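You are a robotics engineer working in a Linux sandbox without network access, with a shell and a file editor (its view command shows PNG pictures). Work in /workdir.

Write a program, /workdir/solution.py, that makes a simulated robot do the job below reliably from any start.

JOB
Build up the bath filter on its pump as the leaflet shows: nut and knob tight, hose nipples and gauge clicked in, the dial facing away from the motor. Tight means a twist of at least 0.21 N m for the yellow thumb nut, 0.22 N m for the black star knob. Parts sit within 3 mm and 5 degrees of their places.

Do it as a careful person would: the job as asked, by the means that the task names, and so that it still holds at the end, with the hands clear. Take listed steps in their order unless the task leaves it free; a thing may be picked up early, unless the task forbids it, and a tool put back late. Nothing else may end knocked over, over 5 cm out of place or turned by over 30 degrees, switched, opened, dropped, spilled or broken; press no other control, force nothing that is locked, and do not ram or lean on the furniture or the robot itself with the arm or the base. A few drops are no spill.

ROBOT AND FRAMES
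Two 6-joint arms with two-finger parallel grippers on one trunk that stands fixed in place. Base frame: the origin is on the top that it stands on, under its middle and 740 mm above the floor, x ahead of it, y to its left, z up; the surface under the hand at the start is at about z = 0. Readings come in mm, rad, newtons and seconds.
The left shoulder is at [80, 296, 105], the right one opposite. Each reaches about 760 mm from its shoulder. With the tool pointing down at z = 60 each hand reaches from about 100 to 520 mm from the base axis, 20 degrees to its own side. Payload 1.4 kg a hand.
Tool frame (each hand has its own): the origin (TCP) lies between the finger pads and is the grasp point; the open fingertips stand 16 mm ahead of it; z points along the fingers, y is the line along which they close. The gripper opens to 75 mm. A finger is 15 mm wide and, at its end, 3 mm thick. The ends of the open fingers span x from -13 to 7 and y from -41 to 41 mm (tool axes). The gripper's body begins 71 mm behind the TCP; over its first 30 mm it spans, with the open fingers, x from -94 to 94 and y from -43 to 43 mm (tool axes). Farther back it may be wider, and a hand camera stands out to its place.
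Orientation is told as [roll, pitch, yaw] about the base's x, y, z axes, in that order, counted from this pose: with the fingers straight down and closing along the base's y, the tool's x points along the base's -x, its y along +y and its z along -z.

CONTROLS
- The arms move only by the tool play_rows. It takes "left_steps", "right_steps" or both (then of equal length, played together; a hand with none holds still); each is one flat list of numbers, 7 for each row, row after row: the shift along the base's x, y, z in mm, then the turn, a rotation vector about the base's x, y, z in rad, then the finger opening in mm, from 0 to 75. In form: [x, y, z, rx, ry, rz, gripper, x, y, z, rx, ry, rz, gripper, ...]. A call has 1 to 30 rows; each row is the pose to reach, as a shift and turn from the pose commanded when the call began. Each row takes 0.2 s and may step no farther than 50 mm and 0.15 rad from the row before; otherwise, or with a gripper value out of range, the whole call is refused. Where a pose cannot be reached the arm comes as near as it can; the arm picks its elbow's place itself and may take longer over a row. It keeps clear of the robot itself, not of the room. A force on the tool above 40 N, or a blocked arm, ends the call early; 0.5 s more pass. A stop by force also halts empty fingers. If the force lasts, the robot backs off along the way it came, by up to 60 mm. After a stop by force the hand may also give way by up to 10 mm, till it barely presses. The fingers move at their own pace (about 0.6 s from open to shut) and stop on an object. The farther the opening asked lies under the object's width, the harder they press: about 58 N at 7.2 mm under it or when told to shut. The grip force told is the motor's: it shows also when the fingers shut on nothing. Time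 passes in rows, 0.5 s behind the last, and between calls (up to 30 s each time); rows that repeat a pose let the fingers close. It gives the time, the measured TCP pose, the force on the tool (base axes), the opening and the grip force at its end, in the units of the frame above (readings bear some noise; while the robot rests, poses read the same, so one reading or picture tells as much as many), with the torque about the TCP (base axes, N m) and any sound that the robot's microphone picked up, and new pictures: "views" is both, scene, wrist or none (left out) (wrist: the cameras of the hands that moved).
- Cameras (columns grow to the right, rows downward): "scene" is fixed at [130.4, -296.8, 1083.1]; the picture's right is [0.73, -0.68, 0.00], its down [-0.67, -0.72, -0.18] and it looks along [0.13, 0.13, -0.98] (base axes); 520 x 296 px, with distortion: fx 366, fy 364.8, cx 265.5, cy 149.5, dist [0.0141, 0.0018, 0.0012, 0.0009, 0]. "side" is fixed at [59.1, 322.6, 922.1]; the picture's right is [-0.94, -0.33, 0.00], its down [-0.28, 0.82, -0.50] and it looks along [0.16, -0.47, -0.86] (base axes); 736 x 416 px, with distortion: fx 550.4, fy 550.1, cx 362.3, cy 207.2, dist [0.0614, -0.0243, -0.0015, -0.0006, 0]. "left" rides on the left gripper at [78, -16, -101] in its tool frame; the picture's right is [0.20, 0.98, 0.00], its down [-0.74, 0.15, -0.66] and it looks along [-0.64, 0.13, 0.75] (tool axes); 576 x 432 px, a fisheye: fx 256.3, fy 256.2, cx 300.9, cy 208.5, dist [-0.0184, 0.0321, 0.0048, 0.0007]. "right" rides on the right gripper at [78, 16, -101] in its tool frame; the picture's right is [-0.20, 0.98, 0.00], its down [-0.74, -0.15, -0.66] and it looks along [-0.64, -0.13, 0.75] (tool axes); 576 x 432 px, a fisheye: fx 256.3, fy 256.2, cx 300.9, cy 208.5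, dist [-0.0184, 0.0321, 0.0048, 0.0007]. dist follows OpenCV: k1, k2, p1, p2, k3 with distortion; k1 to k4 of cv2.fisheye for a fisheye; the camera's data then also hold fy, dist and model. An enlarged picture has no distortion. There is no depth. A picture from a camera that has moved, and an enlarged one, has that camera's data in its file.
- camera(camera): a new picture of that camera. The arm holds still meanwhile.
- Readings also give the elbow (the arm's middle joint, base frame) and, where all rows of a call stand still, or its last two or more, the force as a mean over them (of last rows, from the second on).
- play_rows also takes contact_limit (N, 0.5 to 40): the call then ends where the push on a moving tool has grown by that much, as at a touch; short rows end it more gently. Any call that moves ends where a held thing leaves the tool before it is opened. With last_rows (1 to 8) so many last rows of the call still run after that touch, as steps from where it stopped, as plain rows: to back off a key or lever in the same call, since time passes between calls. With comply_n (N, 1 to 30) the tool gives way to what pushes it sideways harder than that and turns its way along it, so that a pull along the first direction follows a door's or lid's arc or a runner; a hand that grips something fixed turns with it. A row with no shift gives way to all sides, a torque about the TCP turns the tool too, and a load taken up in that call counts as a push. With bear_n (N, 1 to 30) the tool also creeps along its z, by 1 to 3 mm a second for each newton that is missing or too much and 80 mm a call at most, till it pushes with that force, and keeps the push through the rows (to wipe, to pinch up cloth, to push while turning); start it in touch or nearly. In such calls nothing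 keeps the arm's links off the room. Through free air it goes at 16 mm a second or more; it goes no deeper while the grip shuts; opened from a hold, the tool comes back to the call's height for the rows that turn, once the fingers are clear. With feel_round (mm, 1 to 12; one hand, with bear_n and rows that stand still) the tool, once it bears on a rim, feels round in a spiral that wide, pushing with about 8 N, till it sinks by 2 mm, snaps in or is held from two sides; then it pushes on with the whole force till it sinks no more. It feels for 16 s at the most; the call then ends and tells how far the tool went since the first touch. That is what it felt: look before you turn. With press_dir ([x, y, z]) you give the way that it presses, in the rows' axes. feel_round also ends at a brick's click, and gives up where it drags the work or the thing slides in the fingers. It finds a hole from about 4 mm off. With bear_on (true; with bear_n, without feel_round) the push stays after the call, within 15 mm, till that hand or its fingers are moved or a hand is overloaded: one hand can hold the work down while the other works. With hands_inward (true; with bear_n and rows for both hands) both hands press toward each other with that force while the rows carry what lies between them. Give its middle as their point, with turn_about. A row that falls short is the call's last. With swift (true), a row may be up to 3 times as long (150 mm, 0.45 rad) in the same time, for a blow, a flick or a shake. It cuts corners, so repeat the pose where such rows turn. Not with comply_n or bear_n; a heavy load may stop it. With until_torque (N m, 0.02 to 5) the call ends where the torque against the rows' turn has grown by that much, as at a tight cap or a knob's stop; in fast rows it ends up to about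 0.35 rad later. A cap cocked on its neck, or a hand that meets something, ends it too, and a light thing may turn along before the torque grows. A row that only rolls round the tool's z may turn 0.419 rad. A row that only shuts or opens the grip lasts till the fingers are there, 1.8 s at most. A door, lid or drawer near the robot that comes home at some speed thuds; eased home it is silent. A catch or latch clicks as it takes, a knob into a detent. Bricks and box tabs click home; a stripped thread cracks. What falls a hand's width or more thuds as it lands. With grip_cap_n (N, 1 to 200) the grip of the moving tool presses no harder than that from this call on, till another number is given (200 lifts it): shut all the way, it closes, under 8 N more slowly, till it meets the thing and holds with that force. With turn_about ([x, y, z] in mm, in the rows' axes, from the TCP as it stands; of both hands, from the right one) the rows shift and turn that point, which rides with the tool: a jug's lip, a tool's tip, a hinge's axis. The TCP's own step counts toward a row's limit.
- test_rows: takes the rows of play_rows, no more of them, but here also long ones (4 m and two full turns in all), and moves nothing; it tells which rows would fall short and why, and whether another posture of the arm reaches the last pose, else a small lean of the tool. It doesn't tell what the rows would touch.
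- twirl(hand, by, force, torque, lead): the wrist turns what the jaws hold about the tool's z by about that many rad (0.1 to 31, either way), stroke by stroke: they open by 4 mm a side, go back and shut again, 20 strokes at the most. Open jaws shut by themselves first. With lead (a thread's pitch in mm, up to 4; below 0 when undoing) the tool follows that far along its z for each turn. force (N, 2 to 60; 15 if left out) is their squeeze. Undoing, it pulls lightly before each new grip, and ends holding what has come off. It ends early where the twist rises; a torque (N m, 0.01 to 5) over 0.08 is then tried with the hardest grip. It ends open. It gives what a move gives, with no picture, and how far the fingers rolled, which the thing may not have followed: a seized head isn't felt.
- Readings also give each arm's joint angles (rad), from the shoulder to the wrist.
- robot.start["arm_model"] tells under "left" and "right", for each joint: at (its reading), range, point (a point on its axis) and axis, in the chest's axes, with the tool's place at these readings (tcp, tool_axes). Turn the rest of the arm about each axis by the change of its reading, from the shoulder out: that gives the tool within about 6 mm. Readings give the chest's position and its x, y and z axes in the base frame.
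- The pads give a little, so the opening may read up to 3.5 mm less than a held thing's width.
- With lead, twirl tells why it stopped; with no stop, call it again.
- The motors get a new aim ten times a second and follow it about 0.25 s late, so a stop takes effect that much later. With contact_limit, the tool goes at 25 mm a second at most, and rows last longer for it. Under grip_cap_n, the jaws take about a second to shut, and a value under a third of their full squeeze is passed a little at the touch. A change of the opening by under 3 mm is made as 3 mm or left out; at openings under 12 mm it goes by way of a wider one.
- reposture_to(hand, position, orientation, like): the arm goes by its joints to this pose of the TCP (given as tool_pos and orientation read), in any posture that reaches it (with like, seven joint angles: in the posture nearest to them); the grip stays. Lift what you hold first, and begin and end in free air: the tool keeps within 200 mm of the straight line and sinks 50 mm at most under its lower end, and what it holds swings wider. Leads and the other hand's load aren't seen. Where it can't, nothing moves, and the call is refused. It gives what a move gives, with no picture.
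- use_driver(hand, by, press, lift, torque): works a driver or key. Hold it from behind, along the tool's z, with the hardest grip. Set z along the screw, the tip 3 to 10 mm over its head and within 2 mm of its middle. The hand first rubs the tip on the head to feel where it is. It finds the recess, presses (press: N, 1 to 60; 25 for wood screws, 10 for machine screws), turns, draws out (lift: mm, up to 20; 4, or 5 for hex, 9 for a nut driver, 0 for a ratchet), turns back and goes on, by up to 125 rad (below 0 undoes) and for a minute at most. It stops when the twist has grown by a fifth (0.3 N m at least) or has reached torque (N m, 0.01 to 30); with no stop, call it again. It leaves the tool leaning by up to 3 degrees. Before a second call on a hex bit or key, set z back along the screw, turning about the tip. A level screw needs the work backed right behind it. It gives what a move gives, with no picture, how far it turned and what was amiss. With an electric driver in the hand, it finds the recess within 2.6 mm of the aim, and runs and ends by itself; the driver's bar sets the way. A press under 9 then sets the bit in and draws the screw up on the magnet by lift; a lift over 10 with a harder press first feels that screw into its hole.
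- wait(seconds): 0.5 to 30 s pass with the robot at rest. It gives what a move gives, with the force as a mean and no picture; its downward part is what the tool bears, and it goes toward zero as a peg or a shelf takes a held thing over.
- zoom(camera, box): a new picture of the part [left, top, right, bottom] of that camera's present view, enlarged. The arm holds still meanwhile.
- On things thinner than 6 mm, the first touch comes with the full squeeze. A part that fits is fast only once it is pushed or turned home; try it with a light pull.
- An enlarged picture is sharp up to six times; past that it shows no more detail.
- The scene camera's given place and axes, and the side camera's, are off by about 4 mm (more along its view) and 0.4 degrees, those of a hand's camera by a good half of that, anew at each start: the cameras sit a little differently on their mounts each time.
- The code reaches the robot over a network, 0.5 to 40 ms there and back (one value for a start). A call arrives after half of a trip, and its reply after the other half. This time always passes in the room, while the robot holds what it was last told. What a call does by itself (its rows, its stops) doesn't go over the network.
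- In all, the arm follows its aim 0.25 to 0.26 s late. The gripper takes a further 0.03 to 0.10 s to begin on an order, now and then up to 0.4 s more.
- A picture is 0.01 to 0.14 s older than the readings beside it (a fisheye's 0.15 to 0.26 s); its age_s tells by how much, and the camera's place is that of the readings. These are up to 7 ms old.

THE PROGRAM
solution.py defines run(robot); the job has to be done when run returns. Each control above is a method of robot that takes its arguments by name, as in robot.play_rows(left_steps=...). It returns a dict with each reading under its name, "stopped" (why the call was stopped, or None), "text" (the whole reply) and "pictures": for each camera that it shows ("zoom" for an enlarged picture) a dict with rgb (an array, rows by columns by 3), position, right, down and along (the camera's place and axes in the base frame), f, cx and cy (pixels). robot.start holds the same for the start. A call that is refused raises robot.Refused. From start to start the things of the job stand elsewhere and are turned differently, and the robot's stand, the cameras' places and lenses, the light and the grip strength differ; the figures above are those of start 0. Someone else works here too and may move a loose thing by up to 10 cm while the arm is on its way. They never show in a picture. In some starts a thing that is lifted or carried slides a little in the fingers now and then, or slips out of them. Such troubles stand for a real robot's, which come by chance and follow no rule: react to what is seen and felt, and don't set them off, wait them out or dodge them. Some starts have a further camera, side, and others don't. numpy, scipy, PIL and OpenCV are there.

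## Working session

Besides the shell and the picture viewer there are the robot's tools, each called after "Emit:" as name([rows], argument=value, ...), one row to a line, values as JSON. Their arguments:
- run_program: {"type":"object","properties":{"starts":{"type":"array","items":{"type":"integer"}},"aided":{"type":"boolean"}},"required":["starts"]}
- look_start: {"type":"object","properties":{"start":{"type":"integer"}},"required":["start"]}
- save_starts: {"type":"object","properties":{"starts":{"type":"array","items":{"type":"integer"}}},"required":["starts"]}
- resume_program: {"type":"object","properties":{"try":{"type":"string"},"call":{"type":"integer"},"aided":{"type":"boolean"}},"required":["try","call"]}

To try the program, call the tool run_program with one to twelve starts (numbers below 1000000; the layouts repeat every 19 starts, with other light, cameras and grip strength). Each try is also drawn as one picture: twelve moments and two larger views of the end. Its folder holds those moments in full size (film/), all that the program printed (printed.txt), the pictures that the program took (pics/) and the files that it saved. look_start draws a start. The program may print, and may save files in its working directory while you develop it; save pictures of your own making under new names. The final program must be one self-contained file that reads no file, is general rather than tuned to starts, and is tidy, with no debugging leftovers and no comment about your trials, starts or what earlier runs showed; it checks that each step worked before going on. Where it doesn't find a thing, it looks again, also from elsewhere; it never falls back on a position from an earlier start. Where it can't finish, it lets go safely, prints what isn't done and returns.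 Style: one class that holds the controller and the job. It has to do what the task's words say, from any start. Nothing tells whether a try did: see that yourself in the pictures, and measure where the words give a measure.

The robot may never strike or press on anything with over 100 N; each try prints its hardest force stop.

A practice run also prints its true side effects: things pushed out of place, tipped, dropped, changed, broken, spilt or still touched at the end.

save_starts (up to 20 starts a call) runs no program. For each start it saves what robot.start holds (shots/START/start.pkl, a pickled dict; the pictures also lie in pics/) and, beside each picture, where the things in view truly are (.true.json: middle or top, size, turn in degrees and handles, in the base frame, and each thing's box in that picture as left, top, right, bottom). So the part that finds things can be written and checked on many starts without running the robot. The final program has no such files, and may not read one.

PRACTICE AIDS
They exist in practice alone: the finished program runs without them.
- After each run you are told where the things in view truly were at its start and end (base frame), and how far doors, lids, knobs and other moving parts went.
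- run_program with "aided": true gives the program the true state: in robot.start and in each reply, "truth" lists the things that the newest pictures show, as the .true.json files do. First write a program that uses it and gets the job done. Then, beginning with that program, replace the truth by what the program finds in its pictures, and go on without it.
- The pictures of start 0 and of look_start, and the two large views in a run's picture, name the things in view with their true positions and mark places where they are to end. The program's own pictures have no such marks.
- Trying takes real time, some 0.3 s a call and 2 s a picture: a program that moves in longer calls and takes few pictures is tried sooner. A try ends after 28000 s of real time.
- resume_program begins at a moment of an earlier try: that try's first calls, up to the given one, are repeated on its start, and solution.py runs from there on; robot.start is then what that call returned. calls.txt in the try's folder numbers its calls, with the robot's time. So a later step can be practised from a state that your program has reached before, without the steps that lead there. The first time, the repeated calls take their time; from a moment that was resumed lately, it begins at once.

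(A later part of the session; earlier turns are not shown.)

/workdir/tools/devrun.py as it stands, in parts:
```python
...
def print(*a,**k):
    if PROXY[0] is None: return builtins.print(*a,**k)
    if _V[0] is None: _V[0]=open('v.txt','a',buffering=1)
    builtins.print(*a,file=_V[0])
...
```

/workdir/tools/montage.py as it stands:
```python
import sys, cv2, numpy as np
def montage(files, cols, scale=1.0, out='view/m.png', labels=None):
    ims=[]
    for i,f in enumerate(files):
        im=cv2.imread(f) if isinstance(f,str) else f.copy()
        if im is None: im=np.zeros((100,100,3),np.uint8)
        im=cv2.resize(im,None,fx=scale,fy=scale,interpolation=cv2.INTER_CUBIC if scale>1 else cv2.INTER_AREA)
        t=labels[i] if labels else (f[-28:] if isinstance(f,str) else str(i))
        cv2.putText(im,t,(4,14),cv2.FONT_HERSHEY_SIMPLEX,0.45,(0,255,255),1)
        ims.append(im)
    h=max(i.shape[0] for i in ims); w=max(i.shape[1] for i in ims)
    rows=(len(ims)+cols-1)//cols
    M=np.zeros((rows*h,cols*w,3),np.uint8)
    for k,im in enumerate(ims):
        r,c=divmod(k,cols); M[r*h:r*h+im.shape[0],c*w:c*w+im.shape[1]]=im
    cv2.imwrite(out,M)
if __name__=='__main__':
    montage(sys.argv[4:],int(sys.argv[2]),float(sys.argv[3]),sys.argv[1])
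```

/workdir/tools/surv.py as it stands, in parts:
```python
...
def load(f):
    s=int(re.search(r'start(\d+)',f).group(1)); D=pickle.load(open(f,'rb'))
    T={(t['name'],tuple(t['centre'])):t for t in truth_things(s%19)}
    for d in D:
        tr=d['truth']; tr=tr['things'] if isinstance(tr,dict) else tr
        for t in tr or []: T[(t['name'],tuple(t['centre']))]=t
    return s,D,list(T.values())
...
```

```bash
cd /workdir; cat > tools/calls.py <<'E'
import sys,pickle,numpy as np
np.set_printoptions(precision=2,suppress=True,linewidth=200)
r=sys.argv[1]; a,b=int(sys.argv[2]),int(sys.argv[3])
L=pickle.load(open(f'/workdir/runs/{r}/log.pkl','rb'))['log']
st={}
for n,name,k,rep in L:
    prev=st; st=st|rep
    if a<=n<=b and name!='zoom':
        h='left' if 'left_steps' in k else 'right' if 'right_steps' in k else None
        if h is None: print(n,name,k); continue
        rows=np.array(k[h+'_steps']).reshape(-1,7)
        d=np.array(st[h+'_tool_pos'])-prev[h+'_tool_pos'] if prev else 0
        print(n,h,len(rows),'asked',rows[-1],'went',d,'at',st[h+'_tool_pos'],'F',st[h+'_force'],'w',st[h+'_grip_width'],{x:y for x,y in k.items() if 'steps' not in x},(rep.get('stopped') or '')[:60], rep.get('heard') or '')
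E
python3 tools/calls.py 024_start1 85 106; python3 tools/calls.py 024_start1 163 168; python3 - <<'E'
import pickle
L=pickle.load(open('/workdir/runs/024_start1/log.pkl','rb'))['log']
print([x for x in L if x[0]==88][0][3]['text'])
E
```

```text
85 left 3 asked [ -0.56  -1.96 -15.66  -0.    -0.    -0.01   0.  ] went [ -1.2  -2.2 -16.5] at [330.4, 148.6, 176.5] F [2.7, -0.4, 0.6] w 44.6 {}  
88 left 19 asked [  0.05   0.38 -98.34  -0.    -0.    -0.     0.  ] went [  0.2   0.8 -93.4] at [330.6, 149.4, 83.1] F [-2.9, -0.5, 16.8] w 44.6 {'contact_limit': 20}  
89 left 11 asked [  0.01  -0.82 100.47  -0.     0.     0.01   0.  ] went [ 2.3 -2.7 95.8] at [332.9, 146.7, 178.9] F [-2.2, 2.8, -2.6] w 44.6 {}  
90 left 4 asked [-1.77  2.36 12.66  0.    0.    0.    0.  ] went [-2.2  1.6 11.6] at [330.7, 148.3, 190.5] F [0.2, 0.5, -1.6] w 44.6 {}  
93 left 3 asked [  0.15   0.31 -13.69   0.    -0.    -0.     0.  ] went [  0.2   0.7 -13.4] at [330.9, 149.0, 177.1] F [2.6, -1.4, 1.8] w 44.6 {}  
96 left 19 asked [  0.86   1.25 -98.67  -0.    -0.     0.     0.  ] went [  0.1   1.7 -94.2] at [331.0, 150.7, 82.9] F [-2.5, -0.1, 14.8] w 44.6 {'contact_limit': 20}  
97 left 11 asked [  0.67  -0.92 100.65   0.01   0.    -0.     0.  ] went [-0.3 -1.7 96.3] at [330.7, 149.0, 179.2] F [-2.2, 1.8, -2.3] w 44.6 {}  
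98 left 4 asked [ 0.63  0.33 12.25 -0.   -0.    0.    0.  ] went [ 0.4  0.  10.9] at [331.1, 149.0, 190.1] F [-1.1, 0.7, -2.6] w 44.6 {}  
101 left 3 asked [  0.13   0.5  -13.58  -0.    -0.     0.     0.  ] went [  0.5   0.1 -12. ] at [331.6, 149.1, 178.1] F [1.7, -1.0, 1.3] w 44.6 {}  
102 left 3 asked [-0.13  0.28 -0.45 -0.   -0.   -0.    0.  ] went [-0.5  1.3 -1.3] at [331.1, 150.4, 176.8] F [1.7, -1.5, 2.7] w 44.6 {}  
105 left 19 asked [  1.8    0.8  -98.66  -0.    -0.     0.     0.  ] went [  0.4   0.5 -93.7] at [331.5, 150.9, 83.1] F [-1.3, 0.1, 16.9] w 44.6 {'contact_limit': 20}  
106 left 11 asked [  0.09  -0.55 100.23   0.02  -0.    -0.     0.  ] went [ 2.5 -0.4 94.9] at [334.0, 150.5, 178.0] F [-2.5, 1.8, -2.4] w 44.6 {}  
163 left 3 asked [-0.57  0.13  0.49  0.    0.   -0.    0.  ] went [-0.5 -0.2  0.5] at [330.2, 149.7, 176.4] F [-1.3, 0.8, -2.9] w 42.8 {}  
166 left 19 asked [ -0.6    0.31 -98.26  -0.    -0.    -0.01   0.  ] went [ -1.7  -0.7 -97.6] at [328.5, 149.0, 78.8] F [1.2, 0.0, 3.6] w 42.8 {'contact_limit': 20}  
167 left 3 asked [-0.39 -0.62  0.21 -0.    0.    0.   58.  ] went [ 0.  -0.1  0.3] at [328.5, 148.9, 79.1] F [0.8, 0.6, 0.1] w 58.0 {}  
168 left 8 asked [  0.08  -0.38 106.73  -0.     0.    -0.    58.  ] went [ -0.3   0.7 108.1] at [328.2, 149.6, 187.2] F [-2.1, 1.7, -2.5] w 58.0 {}  
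t: 127.2
left_tool_pos: [330.6, 149.4, 83.1]
left_orientation: [-0.005, -0.419, -0.435]
left_force: [-2.9, -0.5, 16.8]
left_mean force: [-2.31, -0.54, 17.0]
left_wrist_torque: [0.35, 0.24, 0.08]
left_grip_width: 44.6
left_finger_force: 25.3
left_joint angles: [0.513, -0.058, 0.0, 2.059, 0.721, 1.599, 0.072]
left_elbow: [64.0, 298.0, 369.0]
right_tool_pos: [209.1, -301.4, 207.4]
right_orientation: [-0.007, -0.742, 0.005]
right_force: [-0.2, 0.6, -0.3]
right_mean force: [0.28, -0.07, -0.26]
right_wrist_torque: [-0.02, 0.01, -0.06]
right_grip_width: 74.9
right_finger_force: 0.1
right_joint angles: [-0.005, -0.901, 0.0, 2.098, 1.203, 1.571, -0.007]
right_elbow: [-127.0, -299.0, 269.0]
left joints allow a turn about the tool's z of: [2.269, -2.094]
chest position: [0.2, -0.0, 105.1]
chest axes: [[1.0, 0.0, 0.0002], [0.0, 1.0, 0.0001], [-0.0002, -0.0001, 1.0]]
```

```bash
cd /workdir/runs; cut -c1-150 024_start1/v.txt | sed -n 111,420p | grep -v "see_load\|see_pump" | cut -c1-140 | head -120; tail -25 024_start1/printed.txt | cut -c1-220
```

```text
== checkpoint 191 t=266.1 second blue grid
pump [334.2  152.44] 0 leaflet True
parts dark gauge 168,-201 1.09 h79 | blue nipple 320,25 1.02 h-50 | light disc 242,140 0.98 | light lid 491,-77 0.97 | yellow nut 400,-27 0.
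PLAN second blue grid [406.69 295.52] left lean 31 cost 3.4  (0.8s)
   [203] fit65 see_loose disc step [ 3.37 -0.49  0.42] [ 0.02 -0.02 -0.19] sup 0.33 n 220 sur 0.7
!! second blue grid: the disc is not where it was
pump [334.2  152.44] 0 leaflet True
parts dark gauge 168,-201 1.09 h79 | blue nipple 320,25 1.02 h-50 | light disc 242,140 0.98 | light lid 491,-77 0.97 | yellow nut 400,-27 0.
  [215] t=284 recover -> None
pump [334.2  152.44] 0 leaflet True
parts dark gauge 168,-201 1.08 h79 | blue nipple 320,25 1.02 h-50 | light disc 242,140 0.98 | light lid 491,-77 0.97 | yellow nut 400,-27 0.
pump [334.2  152.44] 0 leaflet True
parts dark gauge 168,-201 1.09 h79 | blue nipple 320,25 1.02 h-50 | light disc 242,140 0.99 | light lid 491,-77 0.97 | yellow nut 400,-27 0.
PLAN second blue grid [406.69 295.52] left lean 31 cost 3.4  (0.4s)
   [239] fit66 see_loose disc step [ 3.75 -1.38  0.24] [-0.01  0.    0.42] sup 0.35 n 220 sur 0.5
!! second blue grid: the disc is not where it was
pump [334.2  152.44] 0 leaflet True
parts dark gauge 168,-201 1.09 h79 | blue nipple 320,25 1.02 h-50 | light disc 242,140 0.98 | light lid 491,-77 0.97 | yellow nut 400,-27 0.
  [250] t=324 recover -> None
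pump [334.2  152.44] 0 leaflet True
parts dark gauge 168,-201 1.09 h79 | blue nipple 320,25 1.02 h-50 | light disc 242,140 0.98 | light lid 491,-77 0.97 | yellow nut 400,-27 0.
pump [334.2  152.44] 0 leaflet True
parts dark gauge 168,-201 1.09 h79 | blue nipple 320,25 1.02 h-50 | light disc 242,140 0.99 | light lid 491,-77 0.97 | yellow nut 400,-27 0.
PLAN second blue grid [406.69 295.52] left lean 31 cost 3.4  (0.4s)
   [273] fit67 see_loose disc step [ 3.4  -0.67  0.27] [ 0.02 -0.04  1.72] sup 0.36 n 220 sur 0.6
   [275] fit68 see_loose disc step [ 1.13 -1.49  0.93] [ 0.04 -0.04  1.24] sup 0.41 n 211 sur 1.5
  [280] t=365 pick -> True
  [287] t=372 aim -> 5.93
  [288] t=376 lower -> False
  [299] t=384 aim -> 5.76
  [300] t=389 lower -> False
  [307] t=394 aim -> 5.76
   [308] STOP stopped in row 16 (left hand): the force on the tool changed by as much as was asked; the commanded pose now lies on the row's
  [308] t=399 lower -> False
  [316] t=406 aim -> 5.76
  [317] t=411 lower -> False
  [325] t=417 aim -> 5.76
  [326] t=422 lower -> True
   [330] fit103 see_standing disc step [0.73 0.66 0.  ] [-0.3  -0.83 -0.  ] sup 0.59 n 230 sur 1.9
   [330] fit104 see_standing disc step [0.14 0.45 0.  ] [-0.77  0.25  0.  ] sup 0.39 n 230 sur 1.3
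  [330] t=425 see_standing -> 0.00
== checkpoint 330 t=425.1 carbon disc
PLAN carbon disc [241.83 335.51] left lean 23 cost 4.2  (0.5s)
   [332] fit105 see_loose disc step [-1.93  0.65 -0.17] [ 0.26  0.13 -1.57] sup 0.93 n 220 sur 1.8
   [336] fit106 see_loose disc step [-0.51 -0.53  0.15] [0.15 0.11 1.41] sup 0.86 n 219 sur 1.2
  [341] t=442 pick -> True
  [347] t=449 aim -> 5.24
  [348] t=454 lower -> False
  [356] t=460 aim -> 5.24
  [357] t=464 lower -> False
  [364] t=470 aim -> 5.24
  [365] t=474 lower -> False
  [373] t=481 aim -> 5.24
  [374] t=485 lower -> False
  [382] t=492 aim -> 5.24
  [383] t=496 lower -> False
  [390] t=501 aim -> 5.24
  [391] t=506 lower -> False
!! carbon disc: the carbon disc does not go onto its place
  [398] t=518 put_down -> None
pump [333.74 153.07] 0 leaflet True
parts dark gauge 168,-201 1.09 h79 | blue nipple 318,27 1.03 h-50 | light disc 242,140 0.98 | light lid 491,-76 0.97 | yellow nut 400,-26 0.
  [408] t=520 recover -> None
pump [333.74 153.07] 0 leaflet True
parts dark gauge 168,-201 1.09 h79 | blue nipple 318,27 1.03 h-50 | light disc 242,140 0.98 | light lid 491,-76 0.97 | yellow nut 400,-26 0.
pump [333.74 153.07] 0 leaflet True
parts dark gauge 168,-201 1.09 h79 | blue nipple 318,27 1.02 h-50 | light disc 242,140 0.99 | light lid 491,-76 0.97 | yellow nut 400,-26 0.
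PLAN carbon disc [402.22 299.99] left lean 23 cost 4.0  (0.3s)
   [432] fit143 see_loose disc step [ -3.21 -11.65  -0.21] [ 0.01  0.01 -0.7 ] sup 0.09 n 222 sur 1.0
!! carbon disc: the disc is not where it was
pump [333.74 153.07] 0 leaflet True
parts dark gauge 168,-201 1.09 h79 | blue nipple 318,27 1.03 h-50 | light disc 242,140 0.98 | light lid 491,-76 0.97 | yellow nut 400,-26 0.
  [444] t=559 recover -> None
PLAN carbon disc [437.97 250.83] left lean 23 cost 4.0  (0.3s)
   [446] fit144 see_loose disc step [-1.99 -0.67 -0.27] [ 0.13 -0.08  1.6 ] sup 0.93 n 220 sur 1.1
   [449] fit145 see_loose disc step [-0.38  0.2  -0.  ] [ 0.08 -0.01  1.38] sup 0.90 n 218 sur 0.6
  [452] t=576 pick -> True
  [460] t=584 aim -> 6.11
  [461] t=588 lower -> False
  [469] t=595 aim -> 6.11
  [470] t=599 lower -> False
  [478] t=606 aim -> 6.11
  [479] t=610 lower -> False
  [487] t=616 aim -> 6.11
  [488] t=620 lower -> False
  [495] t=626 aim -> 6.11
  [496] t=630 lower -> False
  [504] t=637 aim -> 6.11
  [505] t=641 lower -> False
!! carbon disc: the carbon disc does not go onto its place
  [512] t=653 put_down -> None
pump [333.82 153.23] 0 leaflet True
parts dark gauge 168,-201 1.09 h79 | blue nipple 318,27 1.03 h-50 | light disc 242,140 0.98 | light lid 491,-76 0.97 | yellow nut 400,-26 0.
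  [522] t=656 recover -> None
pump [333.82 153.23] 0 leaflet True
parts dark gauge 168,-201 1.09 h79 | blue nipple 318,27 1.03 h-50 | light disc 242,140 0.98 | light lid 491,-76 0.97 | yellow nut 400,-26 0.
pump [333.82 153.23] 0 leaflet True
parts dark gauge 168,-201 1.08 h79 | blue nipple 318,27 1.03 h-50 | light disc 242,140 0.99 | light lid 491,-76 0.97 | yellow nut 400,-26 0.
pump [333.82 153.23] 0 leaflet True
parts dark gauge 168,-201 1.08 h79 | blue nipple 318,27 1.03 h-50 | light disc 242,140 0.99 | light lid 491,-76 0.97 | yellow nut 400,-26 0.
pump [333.82 153.23] 0 leaflet True
parts blue nipple 318,27 1.03 h-50 | light disc 242,140 0.99 | light lid 491,-76 0.97 | yellow nut 397,-24 0.94 | red nipple 238,41 0.86 h10
pump [333.82 153.23] 0 leaflet True
parts blue nipple 318,27 1.03 h-50 | light disc 242,140 0.99 | yellow nut 397,-29 0.91 | dark knob 107,93 0.81 | clear sleeve 441,62 0.69 | 
pump [333.82 153.23] 0 leaflet True
parts blue nipple 318,27 1.03 h-50 | light disc 242,140 0.99 | yellow nut 397,-29 0.91 | dark knob 107,93 0.81 | clear sleeve 441,62 0.69 | 
   [564] TEXT left hand out of reach, approached as far as the arm can: row 28 (row 28: the arm would meet the robot's body; short by 7.0 mm
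   [566] TEXT left hand out of reach, approached as far as the arm can: row 1 (row 1: the arm would meet the robot's body; short by 19.0 mm 
   [567] TEXT left hand out of reach, approached as far as the arm can: row 1 (row 1: the arm would meet the robot's body; short by 19.0 mm 
pump [333.82 153.23] 0 leaflet True
parts blue nipple 318,27 1.03 h-50 | light disc 242,140 0.99 | yellow nut 397,-29 0.91 | dark knob 107,93 0.81 | clear sleeve 441,62 0.69 | 
pump [333.82 153.23] 0 leaflet True
parts blue nipple 318,27 1.03 h-50 | light disc 242,140 0.99 | yellow nut 397,-29 0.91 | dark knob 107,93 0.81 | clear sleeve 441,62 0.69 | 
   [575] fit182 see_fingers  step [-2.46 -2.29 -1.12] [-0.15 -0.29 -0.  ] sup 0.96 n 124 sur 1.8
pump [334.52 153.09] 0 leaflet True
parts blue nipple 319,27 1.03 h-49 | light disc 241,138 0.92 | yellow nut 399,-24 0.92 | dark knob 109,92 0.70 | clear sleeve 442,62 0.69 | 
pump [334.52 153.09] 0 leaflet True
parts blue nipple 319,27 1.03 h-49 | yellow nut 396,-30 0.93 | light lid 484,-79 0.93 | light disc 241,138 0.92 | red nipple 240,30 0.77 h-9
pump [334.52 153.09] 0 leaflet True
parts blue nipple 319,27 1.03 h-49 | light lid 484,-79 0.93 | light disc 241,145 0.88 | dark knob 108,96 0.69 | clear sleeve 442,62 0.69 | r
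first blue grid: the disc is not where it was
first blue grid: the first blue grid does not go onto its place
second blue grid: the disc is not where it was
second blue grid: the disc is not where it was
carbon disc: the carbon disc does not go onto its place
carbon disc: the disc is not where it was
carbon disc: the carbon disc does not go onto its place
carbon disc: the carbon disc is not to be seen
carbon disc: the carbon disc is not to be seen
carbon disc: the carbon disc is not to be seen
Not done: carbon disc, third blue grid, steel plate, thumb nut, sleeve, lid, star knob, gauge, blue nipple, red nipple (the carbon disc is not to be seen)
left: 10 real 2116 s
```

```bash
cd /workdir/runs/024_start1; python3 ../../tools/montage.py ../../view/m.png 4 0.5 f004.jpg f005.jpg f044.jpg f065.jpg f068.jpg f103.jpg f105.jpg f143.jpg; cd /workdir; python3 tools/calls.py 024_start1 346 349;python3 tools/calls.py 024_start1 131 137; python3 - <<'E'
import json,glob
T={}
for f in glob.glob('/workdir/shots/1/pics/*.true.json'):
    for t in json.load(open(f))['things']: T[(t['name'],tuple(t['centre']))]=t
for k in T: print(k)
E
```

```text
348 left 15 asked [ -0.93  -1.1  -75.37  -0.    -0.    -0.     0.  ] went [ -1.3  -0.7 -70.5] at [330.2, 149.0, 106.8] F [-1.4, -0.9, 14.1] w 45.0 {'contact_limit': 20}  
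349 left 8 asked [ 0.59 -0.36 76.03 -0.    0.   -0.01  0.  ] went [ 2.2 -2.  73.3] at [332.4, 147.0, 180.1] F [-4.8, 3.3, -3.8] w 45.0 {}  
131 left 11 asked [  0.63   0.8  100.08  -0.     0.    -0.     0.  ] went [ 0.7  0.6 94.5] at [331.2, 149.3, 177.8] F [-3.0, 2.7, -4.0] w 44.6 {}  
132 left 2 asked [-0.02 -0.09 19.99 -0.   -0.   -0.    0.  ] went [ 1.3 -0.9 20.2] at [332.5, 148.4, 198.0] F [-1.7, 1.5, -3.9] w 44.6 {}  
133 left 13 asked [  65.55  148.9  -153.24    0.      0.01    0.28    0.  ] went [  66.2  149.4 -152.3] at [398.7, 297.8, 45.7] F [-0.6, 0.3, 1.5] w 44.6 {}  
134 left 5 asked [ -0.68  -0.15 -24.75   0.    -0.    -0.     0.  ] went [ -2.1   0.5 -19.4] at [396.6, 298.3, 26.3] F [-2.8, 0.1, 12.0] w 44.6 {}  
135 left 3 asked [ 0.76 -0.69 -5.88  0.   -0.   -0.01  0.  ] went [ 0.9 -0.9 -2.8] at [397.5, 297.4, 23.5] F [-5.3, 0.9, 23.6] w 44.6 {}  
136 left 3 asked [ 0.  0.  0.  0. -0. -0. 58.] went [1.  0.5 2.4] at [398.5, 297.9, 25.9] F [-0.2, -0.1, 0.8] w 57.6 {}  
137 left 4 asked [ 0.03  0.13 31.83 -0.    0.   -0.   58.  ] went [-0.3 -0.3 20.1] at [398.2, 297.6, 46.0] F [0.4, -0.2, -1.1] w 57.6 {}  
('blue filter grid', (439.0, 563.0, 4.0))
('white filter disc', (332.0, 427.0, 4.0))
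('blue filter grid', (241.0, 237.0, 4.0))
('black carbon disc', (240.0, 331.0, 4.0))
('blue filter grid', (402.0, 294.0, 4.0))
('steel press plate', (242.0, 138.0, 4.0))
('clear filter sleeve', (440.0, 60.0, 40.0))
('grey filter lid', (489.0, -78.0, 7.0))
('yellow thumb nut', (399.0, -28.0, 7.0))
('black star knob', (109.0, 91.0, 15.0))
('red hose nipple', (238.0, 39.0, 9.0))
('blue hose nipple', (318.0, 25.0, 9.0))
('pressure gauge', (168.0, -201.0, 10.0))
('green lens', (378.0, -363.0, 23.0))
('fittings holder', (328.0, -205.0, 12.0))
('lens board', (333.0, -405.0, 11.0))
```

View /workdir/view/m.png

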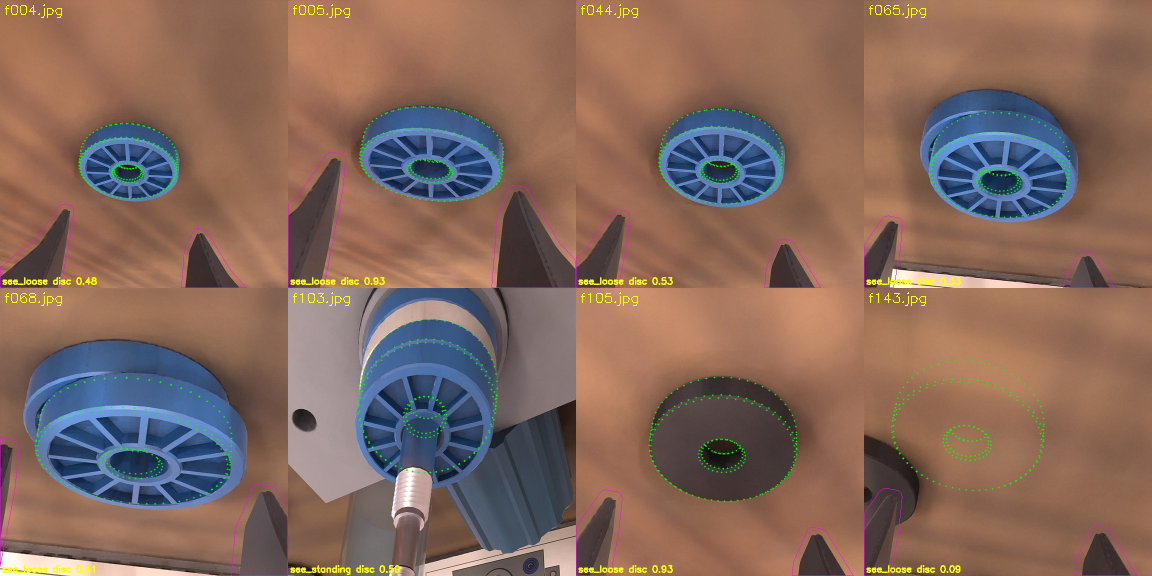

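```bash
cd /workdir/runs; grep -n "checkpoint" 024_start9/v.txt | tail -4; awk '/checkpoint.*gauge/{f=1} f' 024_start9/v.txt | cut -c1-150 | head -130
```

```text
188:== checkpoint 329 t=534.7 star knob
244:== checkpoint 434 t=783.7 gauge
329:== checkpoint 545 t=935.7 blue nipple
371:== checkpoint 611 t=1024.1 red nipple
== checkpoint 434 t=783.7 gauge
PLAN gauge [ 223.51 -481.24] right lean 30 cost 4.7  (0.1s)
   [436] fit153 see_loose gauge step [ 6.46 -1.82 -0.02] [ 0.28 -0.27  0.2 ] sup 0.65 n 140 sur 1.6
   [436] fit154 see_loose gauge step [ 5.87 -4.66 -0.04] [ 0.24 -0.27  0.11] sup 0.62 n 139 sur 1.7
   [436] fit155 see_loose gauge step [6.39 0.04 0.09] [ 0.02 -0.23 -0.94] sup 0.68 n 145 sur 1.5
   [438] fit156 see_loose gauge step [-0.58 -2.26  0.24] [-0.13 -0.12 -1.93] sup 0.68 n 138 sur 0.9
  [442] t=796 pick -> True
   [445] fit157 see_pump  step [-3.73  1.92  1.9 ] [0.17 0.37 0.34] sup 0.69 n 48 sur 3.9
   [446] fit158 see_load gauge step [-3.8  -2.65  1.36] [-0.21 -0.3  -0.15] sup 0.70 n 90 sur 9.2
   [446] fit159 see_load gauge step [-4.45 -2.41  1.98] [-0.48 -0.44 -0.35] sup 0.78 n 91 sur 7.5
   [448] fit160 see_pump  step [-3.48  1.96  1.88] [0.1  0.33 0.44] sup 0.89 n 48 sur 3.9
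   [449] fit161 see_load gauge step [-2.88 -1.78  0.32] [-0.27 -0.01 -0.26] sup 0.60 n 72 sur 6.8
   [449] fit162 see_load gauge step [-4.27 -2.86  1.48] [ 0.24 -0.42  0.63] sup 0.72 n 75 sur 6.1
   [451] fit163 see_pump  step [-3.49  1.53  1.68] [0.09 0.3  0.37] sup 0.85 n 49 sur 3.6
   [452] fit164 see_load gauge step [-3.17 -2.37  0.36] [-0.13 -0.03  0.19] sup 0.60 n 75 sur 7.3
   [452] fit165 see_load gauge step [-4.37 -2.75  1.38] [ 0.05 -0.38  0.39] sup 0.75 n 77 sur 6.3
   [454] fit166 see_pump  step [-3.67  1.7   1.9 ] [0.08 0.33 0.42] sup 0.87 n 48 sur 3.9
   [455] fit167 see_load gauge step [-3.35 -2.37  1.13] [-0.42 -0.28 -0.31] sup 0.69 n 89 sur 8.7
   [455] fit168 see_load gauge step [-3.99 -2.91  1.73] [-0.22 -0.43  0.27] sup 0.72 n 89 sur 7.2
   [457] fit169 see_pump  step [-3.68  1.72  1.84] [0.07 0.34 0.46] sup 0.84 n 48 sur 4.0
   [458] fit170 see_load gauge step [-3.03 -2.27  0.82] [-0.31 -0.19 -0.17] sup 0.67 n 79 sur 7.8
   [458] fit171 see_load gauge step [-3.87 -3.2   1.51] [ 0.03 -0.46  0.7 ] sup 0.73 n 86 sur 7.0
   [460] fit172 see_pump  step [-3.61  1.57  2.  ] [0.11 0.33 0.36] sup 0.83 n 48 sur 3.9
   [461] fit173 see_load gauge step [-2.84 -2.22  0.63] [-0.34 -0.08 -0.25] sup 0.58 n 78 sur 7.7
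   [461] fit174 see_load gauge step [-3.98 -3.05  1.59] [-0.1  -0.42  0.49] sup 0.72 n 86 sur 7.1
!! gauge: the gauge cannot be lined up
  [467] t=825 put_down -> None
pump [ 327.04 -199.63] 0 leaflet True
parts blue nipple 75,-533 1.06 h85 | dark gauge 428,-332 0.99 h-15 | red nipple 361,-427 0.91 h180
  [480] t=828 recover -> None
PLAN gauge [ 428.46 -332.63] right lean 0 cost 11.6 via [ 400. -360.] (1.5s)
   [482] fit175 see_loose gauge step [ 0.8   0.23 -0.91] [-0.08  0.14  1.68] sup 0.69 n 164 sur 1.3
   [482] fit176 see_loose gauge step [-0.78 -4.34 -0.94] [-0.05  0.09 -0.78] sup 0.57 n 162 sur 1.3
   [482] fit177 see_loose gauge step [ 1.01  3.78 -0.97] [-0.05  0.11  2.58] sup 0.63 n 166 sur 1.4
   [485] fit178 see_loose gauge step [ 0.41  1.5  -0.08] [-0.06  0.11  0.38] sup 0.73 n 159 sur 0.8
  [489] t=856 pick -> True
  [494] t=863 put_down -> None
PLAN gauge [ 400. -360.] right lean 30 cost 4.3  (0.1s)
   [496] fit179 see_loose gauge step [-0.38 -1.19 -0.  ] [ 0.09 -0.08  0.4 ] sup 0.65 n 144 sur 0.4
   [496] fit180 see_loose gauge step [-1.28 -4.39  0.01] [ 0.11 -0.11 -0.24] sup 0.60 n 143 sur 0.7
   [496] fit181 see_loose gauge step [-0.28  0.7   0.07] [ 0.08 -0.08 -0.77] sup 0.61 n 144 sur 0.5
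   [499] fit182 see_loose gauge step [ 0.41 -1.01 -0.23] [ 0.02 -0.1  -0.46] sup 0.75 n 139 sur 0.8
  [502] t=873 pick -> True
   [505] fit183 see_pump  step [-3.35  1.53  1.38] [0.11 0.24 0.25] sup 0.70 n 51 sur 3.3
   [506] fit184 see_load gauge step [-3.14 -1.84  0.17] [ 0.06  0.09 -0.11] sup 0.75 n 69 sur 6.6
   [506] fit185 see_load gauge step [-4.69 -1.5   1.63] [-0.11 -0.26 -0.53] sup 0.72 n 69 sur 5.3
   [509] fit186 see_pump  step [-0.95 -0.13  1.3 ] [-0.03  0.02  0.16] sup 0.83 n 48 sur 2.2
   [510] fit187 see_load gauge step [-2.9  -1.12  0.39] [-0.44  0.12 -0.83] sup 0.61 n 70 sur 7.0
   [510] fit188 see_load gauge step [-3.99 -2.05  1.24] [ 0.02 -0.26 -0.09] sup 0.83 n 73 sur 5.4
   [512] fit189 see_pump  step [-1.28  0.63  1.21] [0.04 0.05 0.19] sup 0.78 n 44 sur 2.3
   [513] fit190 see_load gauge step [ 0.1  -0.14 -0.01] [-0.01  0.06 -0.11] sup 0.79 n 72 sur 0.7
   [513] fit191 see_load gauge step [ 0.12 -0.11 -0.04] [-0.03  0.06 -0.15] sup 0.82 n 72 sur 0.8
  [513] t=885 aim -> 1.33
  [515] t=888 insert -> True
   [518] fit192 see_pump  step [-1.18  0.65  1.13] [0.04 0.05 0.18] sup 0.59 n 47 sur 2.2
   [519] fit193 see_standing gauge step [-0.39  0.66 -3.55] [ 0.2  -0.76  0.77] sup 0.72 n 121 sur 2.9
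   [519] fit194 see_standing gauge step [-0.19 -0.81 -1.65] [-0.15  0.13  1.79] sup 0.28 n 121 sur 1.7
   [519] fit195 see_standing gauge step [-0.14  1.08 -5.02] [ 0.42 -0.98 -8.61] sup 0.64 n 121 sur 4.1
  [519] t=891 see_standing -> 0.95
  [519] t=891 plan_turn -> right lean -10 turn 64 cost 14.0
   [521] fit196 see_pump  step [ 0.5  -0.9   0.46] [-0.03 -0.1  -0.07] sup 0.95 n 99 sur 1.6
   [522] fit197 see_standing gauge step [-0.45 -0.62 -1.72] [ 0.03 -0.17 -0.15] sup 0.72 n 122 sur 1.6
   [522] fit198 see_standing gauge step [ 0.14 -0.41 -2.5 ] [ 0.06 -0.04  3.48] sup 0.31 n 123 sur 1.8
   [522] fit199 see_standing gauge step [-0.02 -0.35 -1.24] [-0.14 -0.22 -6.64] sup 0.45 n 122 sur 1.3
  [522] t=896 see_standing -> -0.77
  [524] t=899 straddle -> -0.77
   [530] fit200 see_pump  step [-1.98 -0.15  0.36] [-0.    0.06 -0.03] sup 1.00 n 122 sur 2.5
   [531] fit201 see_standing gauge step [ 0.49 -0.86 -0.23] [-0.3   0.25 -0.82] sup 0.66 n 122 sur 1.5
   [531] fit202 see_standing gauge step [ 0.71 -0.57 -1.86] [-0.93  0.01  1.6 ] sup 0.34 n 122 sur 2.3
   [531] fit203 see_standing gauge step [ 0.47 -0.72  0.17] [-0.95 -0.42 -4.42] sup 0.33 n 117 sur 2.0
  [531] t=910 see_standing -> -1.00
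  [531] t=910 plan_turn -> right lean 30 turn 40 cost 6.1
   [533] fit204 see_pump  step [ 0.41 -0.16  0.28] [ 0.   -0.01 -0.04] sup 0.95 n 134 sur 0.8
   [534] fit205 see_standing gauge step [ 0.37 -0.53  1.43] [-0.21 -0.33 -0.97] sup 0.48 n 154 sur 1.5
   [534] fit206 see_standing gauge step [0.29 0.2  0.86] [-0.43 -0.    1.68] sup 0.22 n 125 sur 1.0
   [534] fit207 see_standing gauge step [0.52 0.09 0.97] [-0.25 -0.81 -1.22] sup 0.26 n 153 sur 1.6
  [534] t=918 see_standing -> 0.73
  [536] t=922 straddle -> 0.73
   [541] TEXT heard: snap
   [544] fit208 see_pump  step [-0.04  0.34  0.36] [-0.05 -0.03  0.15] sup 1.00 n 80 sur 1.3
   [545] fit209 see_standing gauge step [ 0.79 -0.07 -0.59] [ 0.18 -0.2  -1.76] sup 0.45 n 106 sur 1.3
   [545] fit210 see_standing gauge step [ 0.08  0.08 -0.02] [ 0.62 -0.79  1.97] sup 0.18 n 89 sur 1.5
   [545] fit211 see_standing gauge step [ 0.03  0.5  -0.76] [ 0.18  1.34 -4.55] sup 0.30 n 109 sur 2.2
  [545] t=936 see_standing -> -0.59
  [545] t=936 push_home -> None
== checkpoint 545 t=935.7 blue nipple
PLAN blue nipple [  75.08 -533.94] right lean -15 cost 12.4 via [  70. -630.] (0.9s)
   [548] fit212 see_loose nipple step [ 2.29 -3.36 -2.66] [ 0.21 -0.08 -0.18] sup 0.86 n 279 sur 3.4
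   [548] fit213 see_loose nipple step [ 3.22 -2.49  0.09] [-0.01  0.    3.14] sup 0.35 n 275 sur 0.6
   [548] fit214 see_loose nipple step [ 0.88 -2.5  -0.19] [ 0.   -0.   -3.58] sup 0.43 n 276 sur 0.5
   [550] fit215 see_loose nipple step [ 0.09 -0.36 -0.55] [ 0.05 -0.01 -0.04] sup 0.91 n 276 sur 0.7
  [555] t=954 pick -> True
  [559] t=962 put_down -> None
PLAN blue nipple [  70. -630.] right lean 32 cost 3.6  (0.2s)
   [562] fit216 see_loose nipple step [0.53 3.27 2.28] [-0.1   0.03 -0.57] sup 0.65 n 186 sur 2.8
   [562] fit217 see_loose nipple step [1.92 4.39 1.23] [-0.06  0.01  1.66] sup 0.40 n 186 sur 1.6
   [562] fit218 see_loose nipple step [3.44 8.6  0.95] [-0.04  0.    1.29] sup 0.34 n 188 sur 1.4
   [565] fit219 see_loose nipple step [-1.08  0.22 -0.05] [0.02 0.06 0.28] sup 0.68 n 168 sur 0.6
  [569] t=979 pick -> True
   [572] fit220 see_pump  step [0.15 0.21 0.32] [-0.02 -0.09  0.34] sup 0.93 n 105 sur 2.1
   [573] fit221 see_load nipple step [-1.73  0.6  -2.29] [-0.04 -0.11 -0.06] sup 0.87 n 42 sur 4.2
   [573] fit222 see_load nipple step [-1.56  0.61 -2.44] [-0.04 -0.05 -0.06] sup 0.88 n 43 sur 1.6
   [576] fit223 see_pump  step [ 0.34 -0.98  0.35] [-0.01 -0.02  0.08] sup 0.95 n 115 sur 1.4
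   [577] fit224 see_load nipple step [-1.85  0.7  -2.24] [-0.1  -0.11 -0.16] sup 0.93 n 43 sur 4.3
   [577] fit225 see_load nipple step [-1.64  0.72 -2.45] [-0.1  -0.04 -0.16] sup 0.93 n 45 sur 1.7
   [579] fit226 see_pump  step [ 0.07 -0.75  0.41] [ 0.   -0.03  0.04] sup 0.98 n 112 sur 1.1
   [580] fit227 see_load nipple step [-1.87  0.95 -2.5 ] [-0.1  -0.01 -0.15] sup 0.91 n 44 sur 4.9
   [580] fit228 see_load nipple step [-1.67  0.99 -2.7 ] [-0.11  0.06 -0.16] sup 0.91 n 44 sur 2.3
  [580] t=995 aim -> 5.59
  [582] t=998 insert -> True
   [585] fit229 see_pump  step [ 0.19 -0.21  0.5 ] [-0.   -0.05  0.07] sup 0.98 n 103 sur 0.9
   [586] fit230 see_standing nipple step [-0.82  0.01  0.4 ] [-0.99 -1.09 -0.  ] sup 0.74 n 132 sur 2.4
  [586] t=1001 see_standing -> 4.90
  [586] t=1001 plan_turn -> right lean 10 turn 0 cost 0.7
   [588] fit231 see_pump  step [-0.59  0.72 -0.25] [0.05 0.01 0.04] sup 1.00 n 31 sur 1.4
   [589] fit232 see_standing nipple step [ 0.61 -1.28 -0.42] [ 0.53 -1.78  0.  ] sup 0.92 n 39 sur 3.4
  [589] t=1005 see_standing -> 4.89
  [591] t=1008 straddle -> 4.89
   [593] TEXT heard: snap
   [596] fit233 see_pump  step [-0.53  0.41 -0.31] [0.06 0.   0.01] sup 1.00 n 39 sur 1.1
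   [597] fit234 see_standing nipple step [0. 0. 0.] [0. 0. 0.] sup 0.00 n 0 sur 0.0
  [597] t=1017 see_standing -> None
!! blue nipple: the blue nipple is not seen in its place
pump [ 326.24 -199.85] 0 leaflet True
parts red nipple 361,-427 0.90 h180
  [611] t=1024 recover -> None
  [611] t=1024 push_home -> None
== checkpoint 611 t=1024.1 red nipple
PLAN red nipple [ 361.96 -427.72] right lean 0 cost 11.3 via [160. -30.] (1.1s)
   [613] fit235 see_loose nipple step [ 2.12 -2.01 -2.31] [0.   0.12 2.45] sup 0.84 n 272 sur 3.3
```

```bash
cd /workdir/runs; awk '/checkpoint.*red nipple/{f=1} f' 024_start9/v.txt | cut -c1-150 | head -50; cd 024_start9; python3 ../../tools/montage.py ../../view/m.png 4 0.5 f155.jpg f156.jpg f157.jpg f159.jpg f183.jpg f191.jpg f232.jpg f234.jpg f205.jpg f209.jpg f220.jpg f222.jpg
```

```text
== checkpoint 611 t=1024.1 red nipple
PLAN red nipple [ 361.96 -427.72] right lean 0 cost 11.3 via [160. -30.] (1.1s)
   [613] fit235 see_loose nipple step [ 2.12 -2.01 -2.31] [0.   0.12 2.45] sup 0.84 n 272 sur 3.3
   [613] fit236 see_loose nipple step [ 0.12 -0.25  0.03] [0.   0.01 4.3 ] sup 0.44 n 270 sur 0.5
   [613] fit237 see_loose nipple step [ 1.11 -2.7  -0.37] [-0.    0.02 -1.29] sup 0.38 n 269 sur 0.6
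   [617] fit238 see_loose nipple step [ 0.82  0.11 -0.11] [-0.    0.02 -0.19] sup 0.85 n 263 sur 0.4
  [622] t=1048 pick -> True
  [628] t=1064 put_down -> None
PLAN red nipple [160. -30.] left lean 40 cost 3.5  (0.3s)
   [631] fit239 see_fingers  step [-1.26 -1.    0.9 ] [0.11 0.05 0.1 ] sup 0.96 n 125 sur 0.9
   [632] fit240 see_pump  step [ 12.23  16.7  -11.09] [ 2.79 -0.27 -1.34] sup 0.86 n 203 sur 2.9
   [634] fit241 see_pump  step [-3.32 -2.7   2.44] [-0.3   0.35 -0.04] sup 0.98 n 155 sur 2.5
   [636] fit242 see_pump  step [-0.78  1.14 -0.77] [ 0.11 -0.06 -0.06] sup 1.00 n 141 sur 1.3
   [638] fit243 see_loose nipple step [ 2.32 -1.11 -0.79] [ 0.17  0.05 -0.01] sup 0.59 n 176 sur 0.8
   [638] fit244 see_loose nipple step [-1.88 -0.6   0.37] [-0.02 -0.    0.86] sup 0.39 n 181 sur 0.3
   [638] fit245 see_loose nipple step [-1.07  1.01  0.38] [-0.14 -0.06 -1.45] sup 0.47 n 173 sur 0.7
   [640] fit246 see_loose nipple step [-0.18 -0.96 -0.78] [ 0.02 -0.   -0.53] sup 0.62 n 165 sur 0.9
  [645] t=1094 pick -> True
   [648] fit247 see_pump  step [-1.03 -2.34  3.14] [-0.07  0.32 -0.18] sup 0.95 n 74 sur 2.5
   [649] fit248 see_load nipple step [-0.4   0.22  0.45] [0.19 0.32 0.22] sup 0.55 n 48 sur 1.7
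   [649] fit249 see_load nipple step [-5.96  0.72  5.54] [-0.01 -1.84 -0.  ] sup 0.67 n 51 sur 2.8
   [651] fit250 see_pump  step [ 0.4  -0.69  1.11] [-0.02  0.12 -0.03] sup 0.96 n 82 sur 1.5
   [652] fit251 see_load nipple step [0.07 0.14 0.49] [-0.03  0.03 -0.03] sup 0.71 n 52 sur 0.7
   [652] fit252 see_load nipple step [-0.21  0.17  0.75] [-0.02 -0.06 -0.03] sup 0.73 n 52 sur 0.4
  [652] t=1106 aim -> 4.19
  [654] t=1109 insert -> True
   [657] fit253 see_pump  step [-0.96 -1.03  0.37] [ 0.09  0.09 -0.14] sup 0.92 n 71 sur 1.9
   [658] fit254 see_standing nipple step [ 0.97  0.48 -0.1 ] [-0.46  1.    0.  ] sup 0.20 n 129 sur 2.2
  [658] t=1112 see_standing -> None
!! red nipple: the red nipple is not in its place
pump [ 326.41 -199.93] 0 leaflet True
parts 
  [672] t=1118 recover -> None
pump [ 326.41 -199.93] 0 leaflet True
parts 
pump [ 326.41 -199.93] 0 leaflet True
parts 
pump [ 326.41 -199.93] 0 leaflet True
parts 
pump [ 326.41 -199.93] 0 leaflet True
parts 
pump [ 326.41 -199.93] 0 leaflet True
parts 
pump [ 326.41 -199.93] 0 leaflet True
parts 
pump [ 326.41 -199.93] 0 leaflet True
parts 
pump [ 326.41 -199.93] 0 leaflet True
parts red nipple 419,-164 0.45 h0
PLAN red nipple [ 419.79 -164.86] right lean 10 cost 45.0 via [310. -30.] (2.9s)
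```

View /workdir/view/m.png

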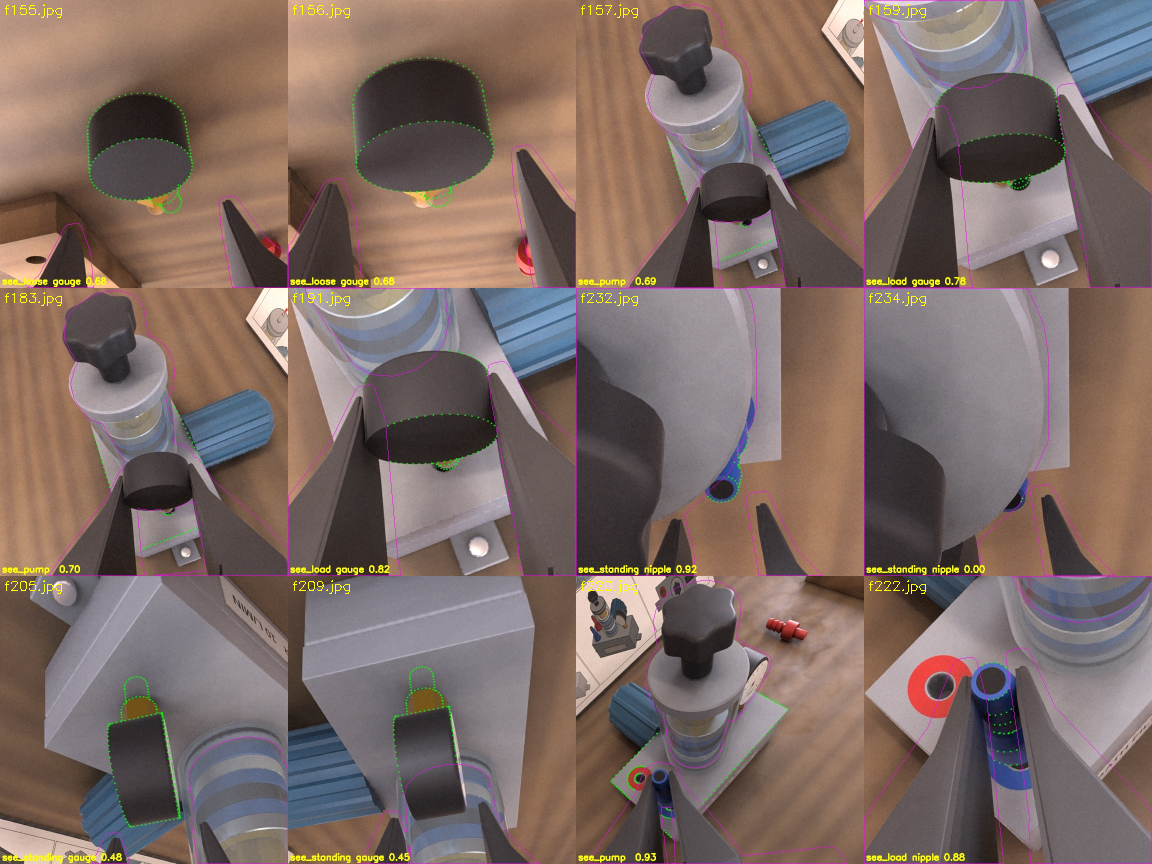

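```bash
cd /workdir/runs/024_start9; python3 ../../tools/montage.py ../../view/m.png 3 0.66 f246.jpg f248.jpg f249.jpg f250.jpg f252.jpg f254.jpg; cd /workdir; python3 tools/calls.py 024_start9 641 657; cd runs; ls 024_start1/plan*.jpg 024_start0/plan*.jpg | head -30; python3 ../tools/montage.py ../view/m2.png 2 0.8 024_start1/plan44.jpg $(ls -t 024_start0/plan*.jpg | tail -1)
```

```text
641 left 4 asked [  0.4   -0.51 -22.4   -0.    -0.    -0.01  23.  ] went [  1.6   0.3 -23.3] at [170.2, -2.0, 10.7] F [-1.5, -0.4, 3.1] w 23.0 {}  
642 left 3 asked [-0.39 -0.33  0.36  0.   -0.    0.   23.  ] went [ 0.1 -0.1  0.1] at [170.3, -2.1, 10.8] F [-2.3, 3.4, 2.0] w 23.0 {}  
643 left 3 asked [-0.44 -0.28  0.31  0.   -0.    0.   23.  ] went [-0.8 -0.2 -0.1] at [169.5, -2.3, 10.7] F [-0.6, 4.2, 2.1] w 23.0 {}  
644 left 7 asked [ 0.04  0.18 -0.36 -0.    0.   -0.    0.  ] went [ 0.1 -0.2  0.2] at [169.6, -2.5, 10.9] F [0.0, 0.6, 0.2] w 11.3 {'grip_cap_n': 40}  
645 left 2 asked [ 0.33 -0.32 24.96  0.   -0.    0.    0.  ] went [ 0.4 -0.8 24.8] at [170.0, -3.3, 35.7] F [0.8, 0.4, -2.5] w 11.3 {}  
646 left 30 asked [ 149.35 -129.3   159.65   -0.01    1.53    1.37    0.  ] went [ 150.2 -128.9  160.2] at [320.2, -132.2, 195.9] F [4.0, -2.6, 1.0] w 11.3 {}  
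647 left 11 asked [ 43.64   4.86 -80.2    0.18   0.49   0.24   0.  ] went [ 43.1   3.9 -80.1] at [363.3, -128.3, 115.8] F [-3.7, 2.6, 0.1] w 11.3 {}  
650 left 3 asked [ 1.52 -0.19 -3.7  -0.03  0.02  0.    0.  ] went [ 1.4  0.8 -4.2] at [364.7, -127.5, 111.6] F [0.7, -0.8, 0.1] w 11.3 {}  
653 left 7 asked [  0.87  -0.19 -12.5   -0.     0.     0.     0.  ] went [  0.4   1.  -12. ] at [365.1, -126.5, 99.6] F [-0.2, 0.3, 1.1] w 11.3 {}  
654 left 1 asked [-0.52  1.77  0.48  0.01  0.   -0.    0.  ] went [0.2 0.5 0.7] at [365.3, -126.0, 100.3] F [9.4, -5.5, 0.7] w 11.3 {}  
655 left 3 asked [ 0.25 -0.27  0.21 -0.   -0.    0.   23.  ] went [-0.3 -0.4  0.1] at [365.0, -126.4, 100.4] F [-0.8, 0.0, -0.3] w 23.0 {}  
656 left 4 asked [ 0.08 -0.17 25.02 -0.    0.   -0.   23.  ] went [-0.9  0.3 22.2] at [364.1, -126.1, 122.6] F [0.9, -0.5, -0.5] w 23.0 {}  
024_start0/plan132.jpg
024_start0/plan141.jpg
024_start0/plan152.jpg
024_start0/plan162.jpg
024_start0/plan165.jpg
024_start0/plan167.jpg
024_start0/plan171.jpg
024_start0/plan173.jpg
024_start0/plan175.jpg
024_start0/plan178.jpg
024_start0/plan188.jpg
024_start0/plan197.jpg
024_start0/plan208.jpg
024_start0/plan218.jpg
024_start0/plan22.jpg
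024_start0/plan221.jpg
024_start0/plan224.jpg
024_start0/plan228.jpg
024_start0/plan230.jpg
024_start0/plan233.jpg
024_start0/plan236.jpg
024_start0/plan247.jpg
024_start0/plan256.jpg
024_start0/plan267.jpg
024_start0/plan277.jpg
024_start0/plan280.jpg
024_start0/plan282.jpg
024_start0/plan285.jpg
024_start0/plan287.jpg
024_start0/plan289.jpg
```

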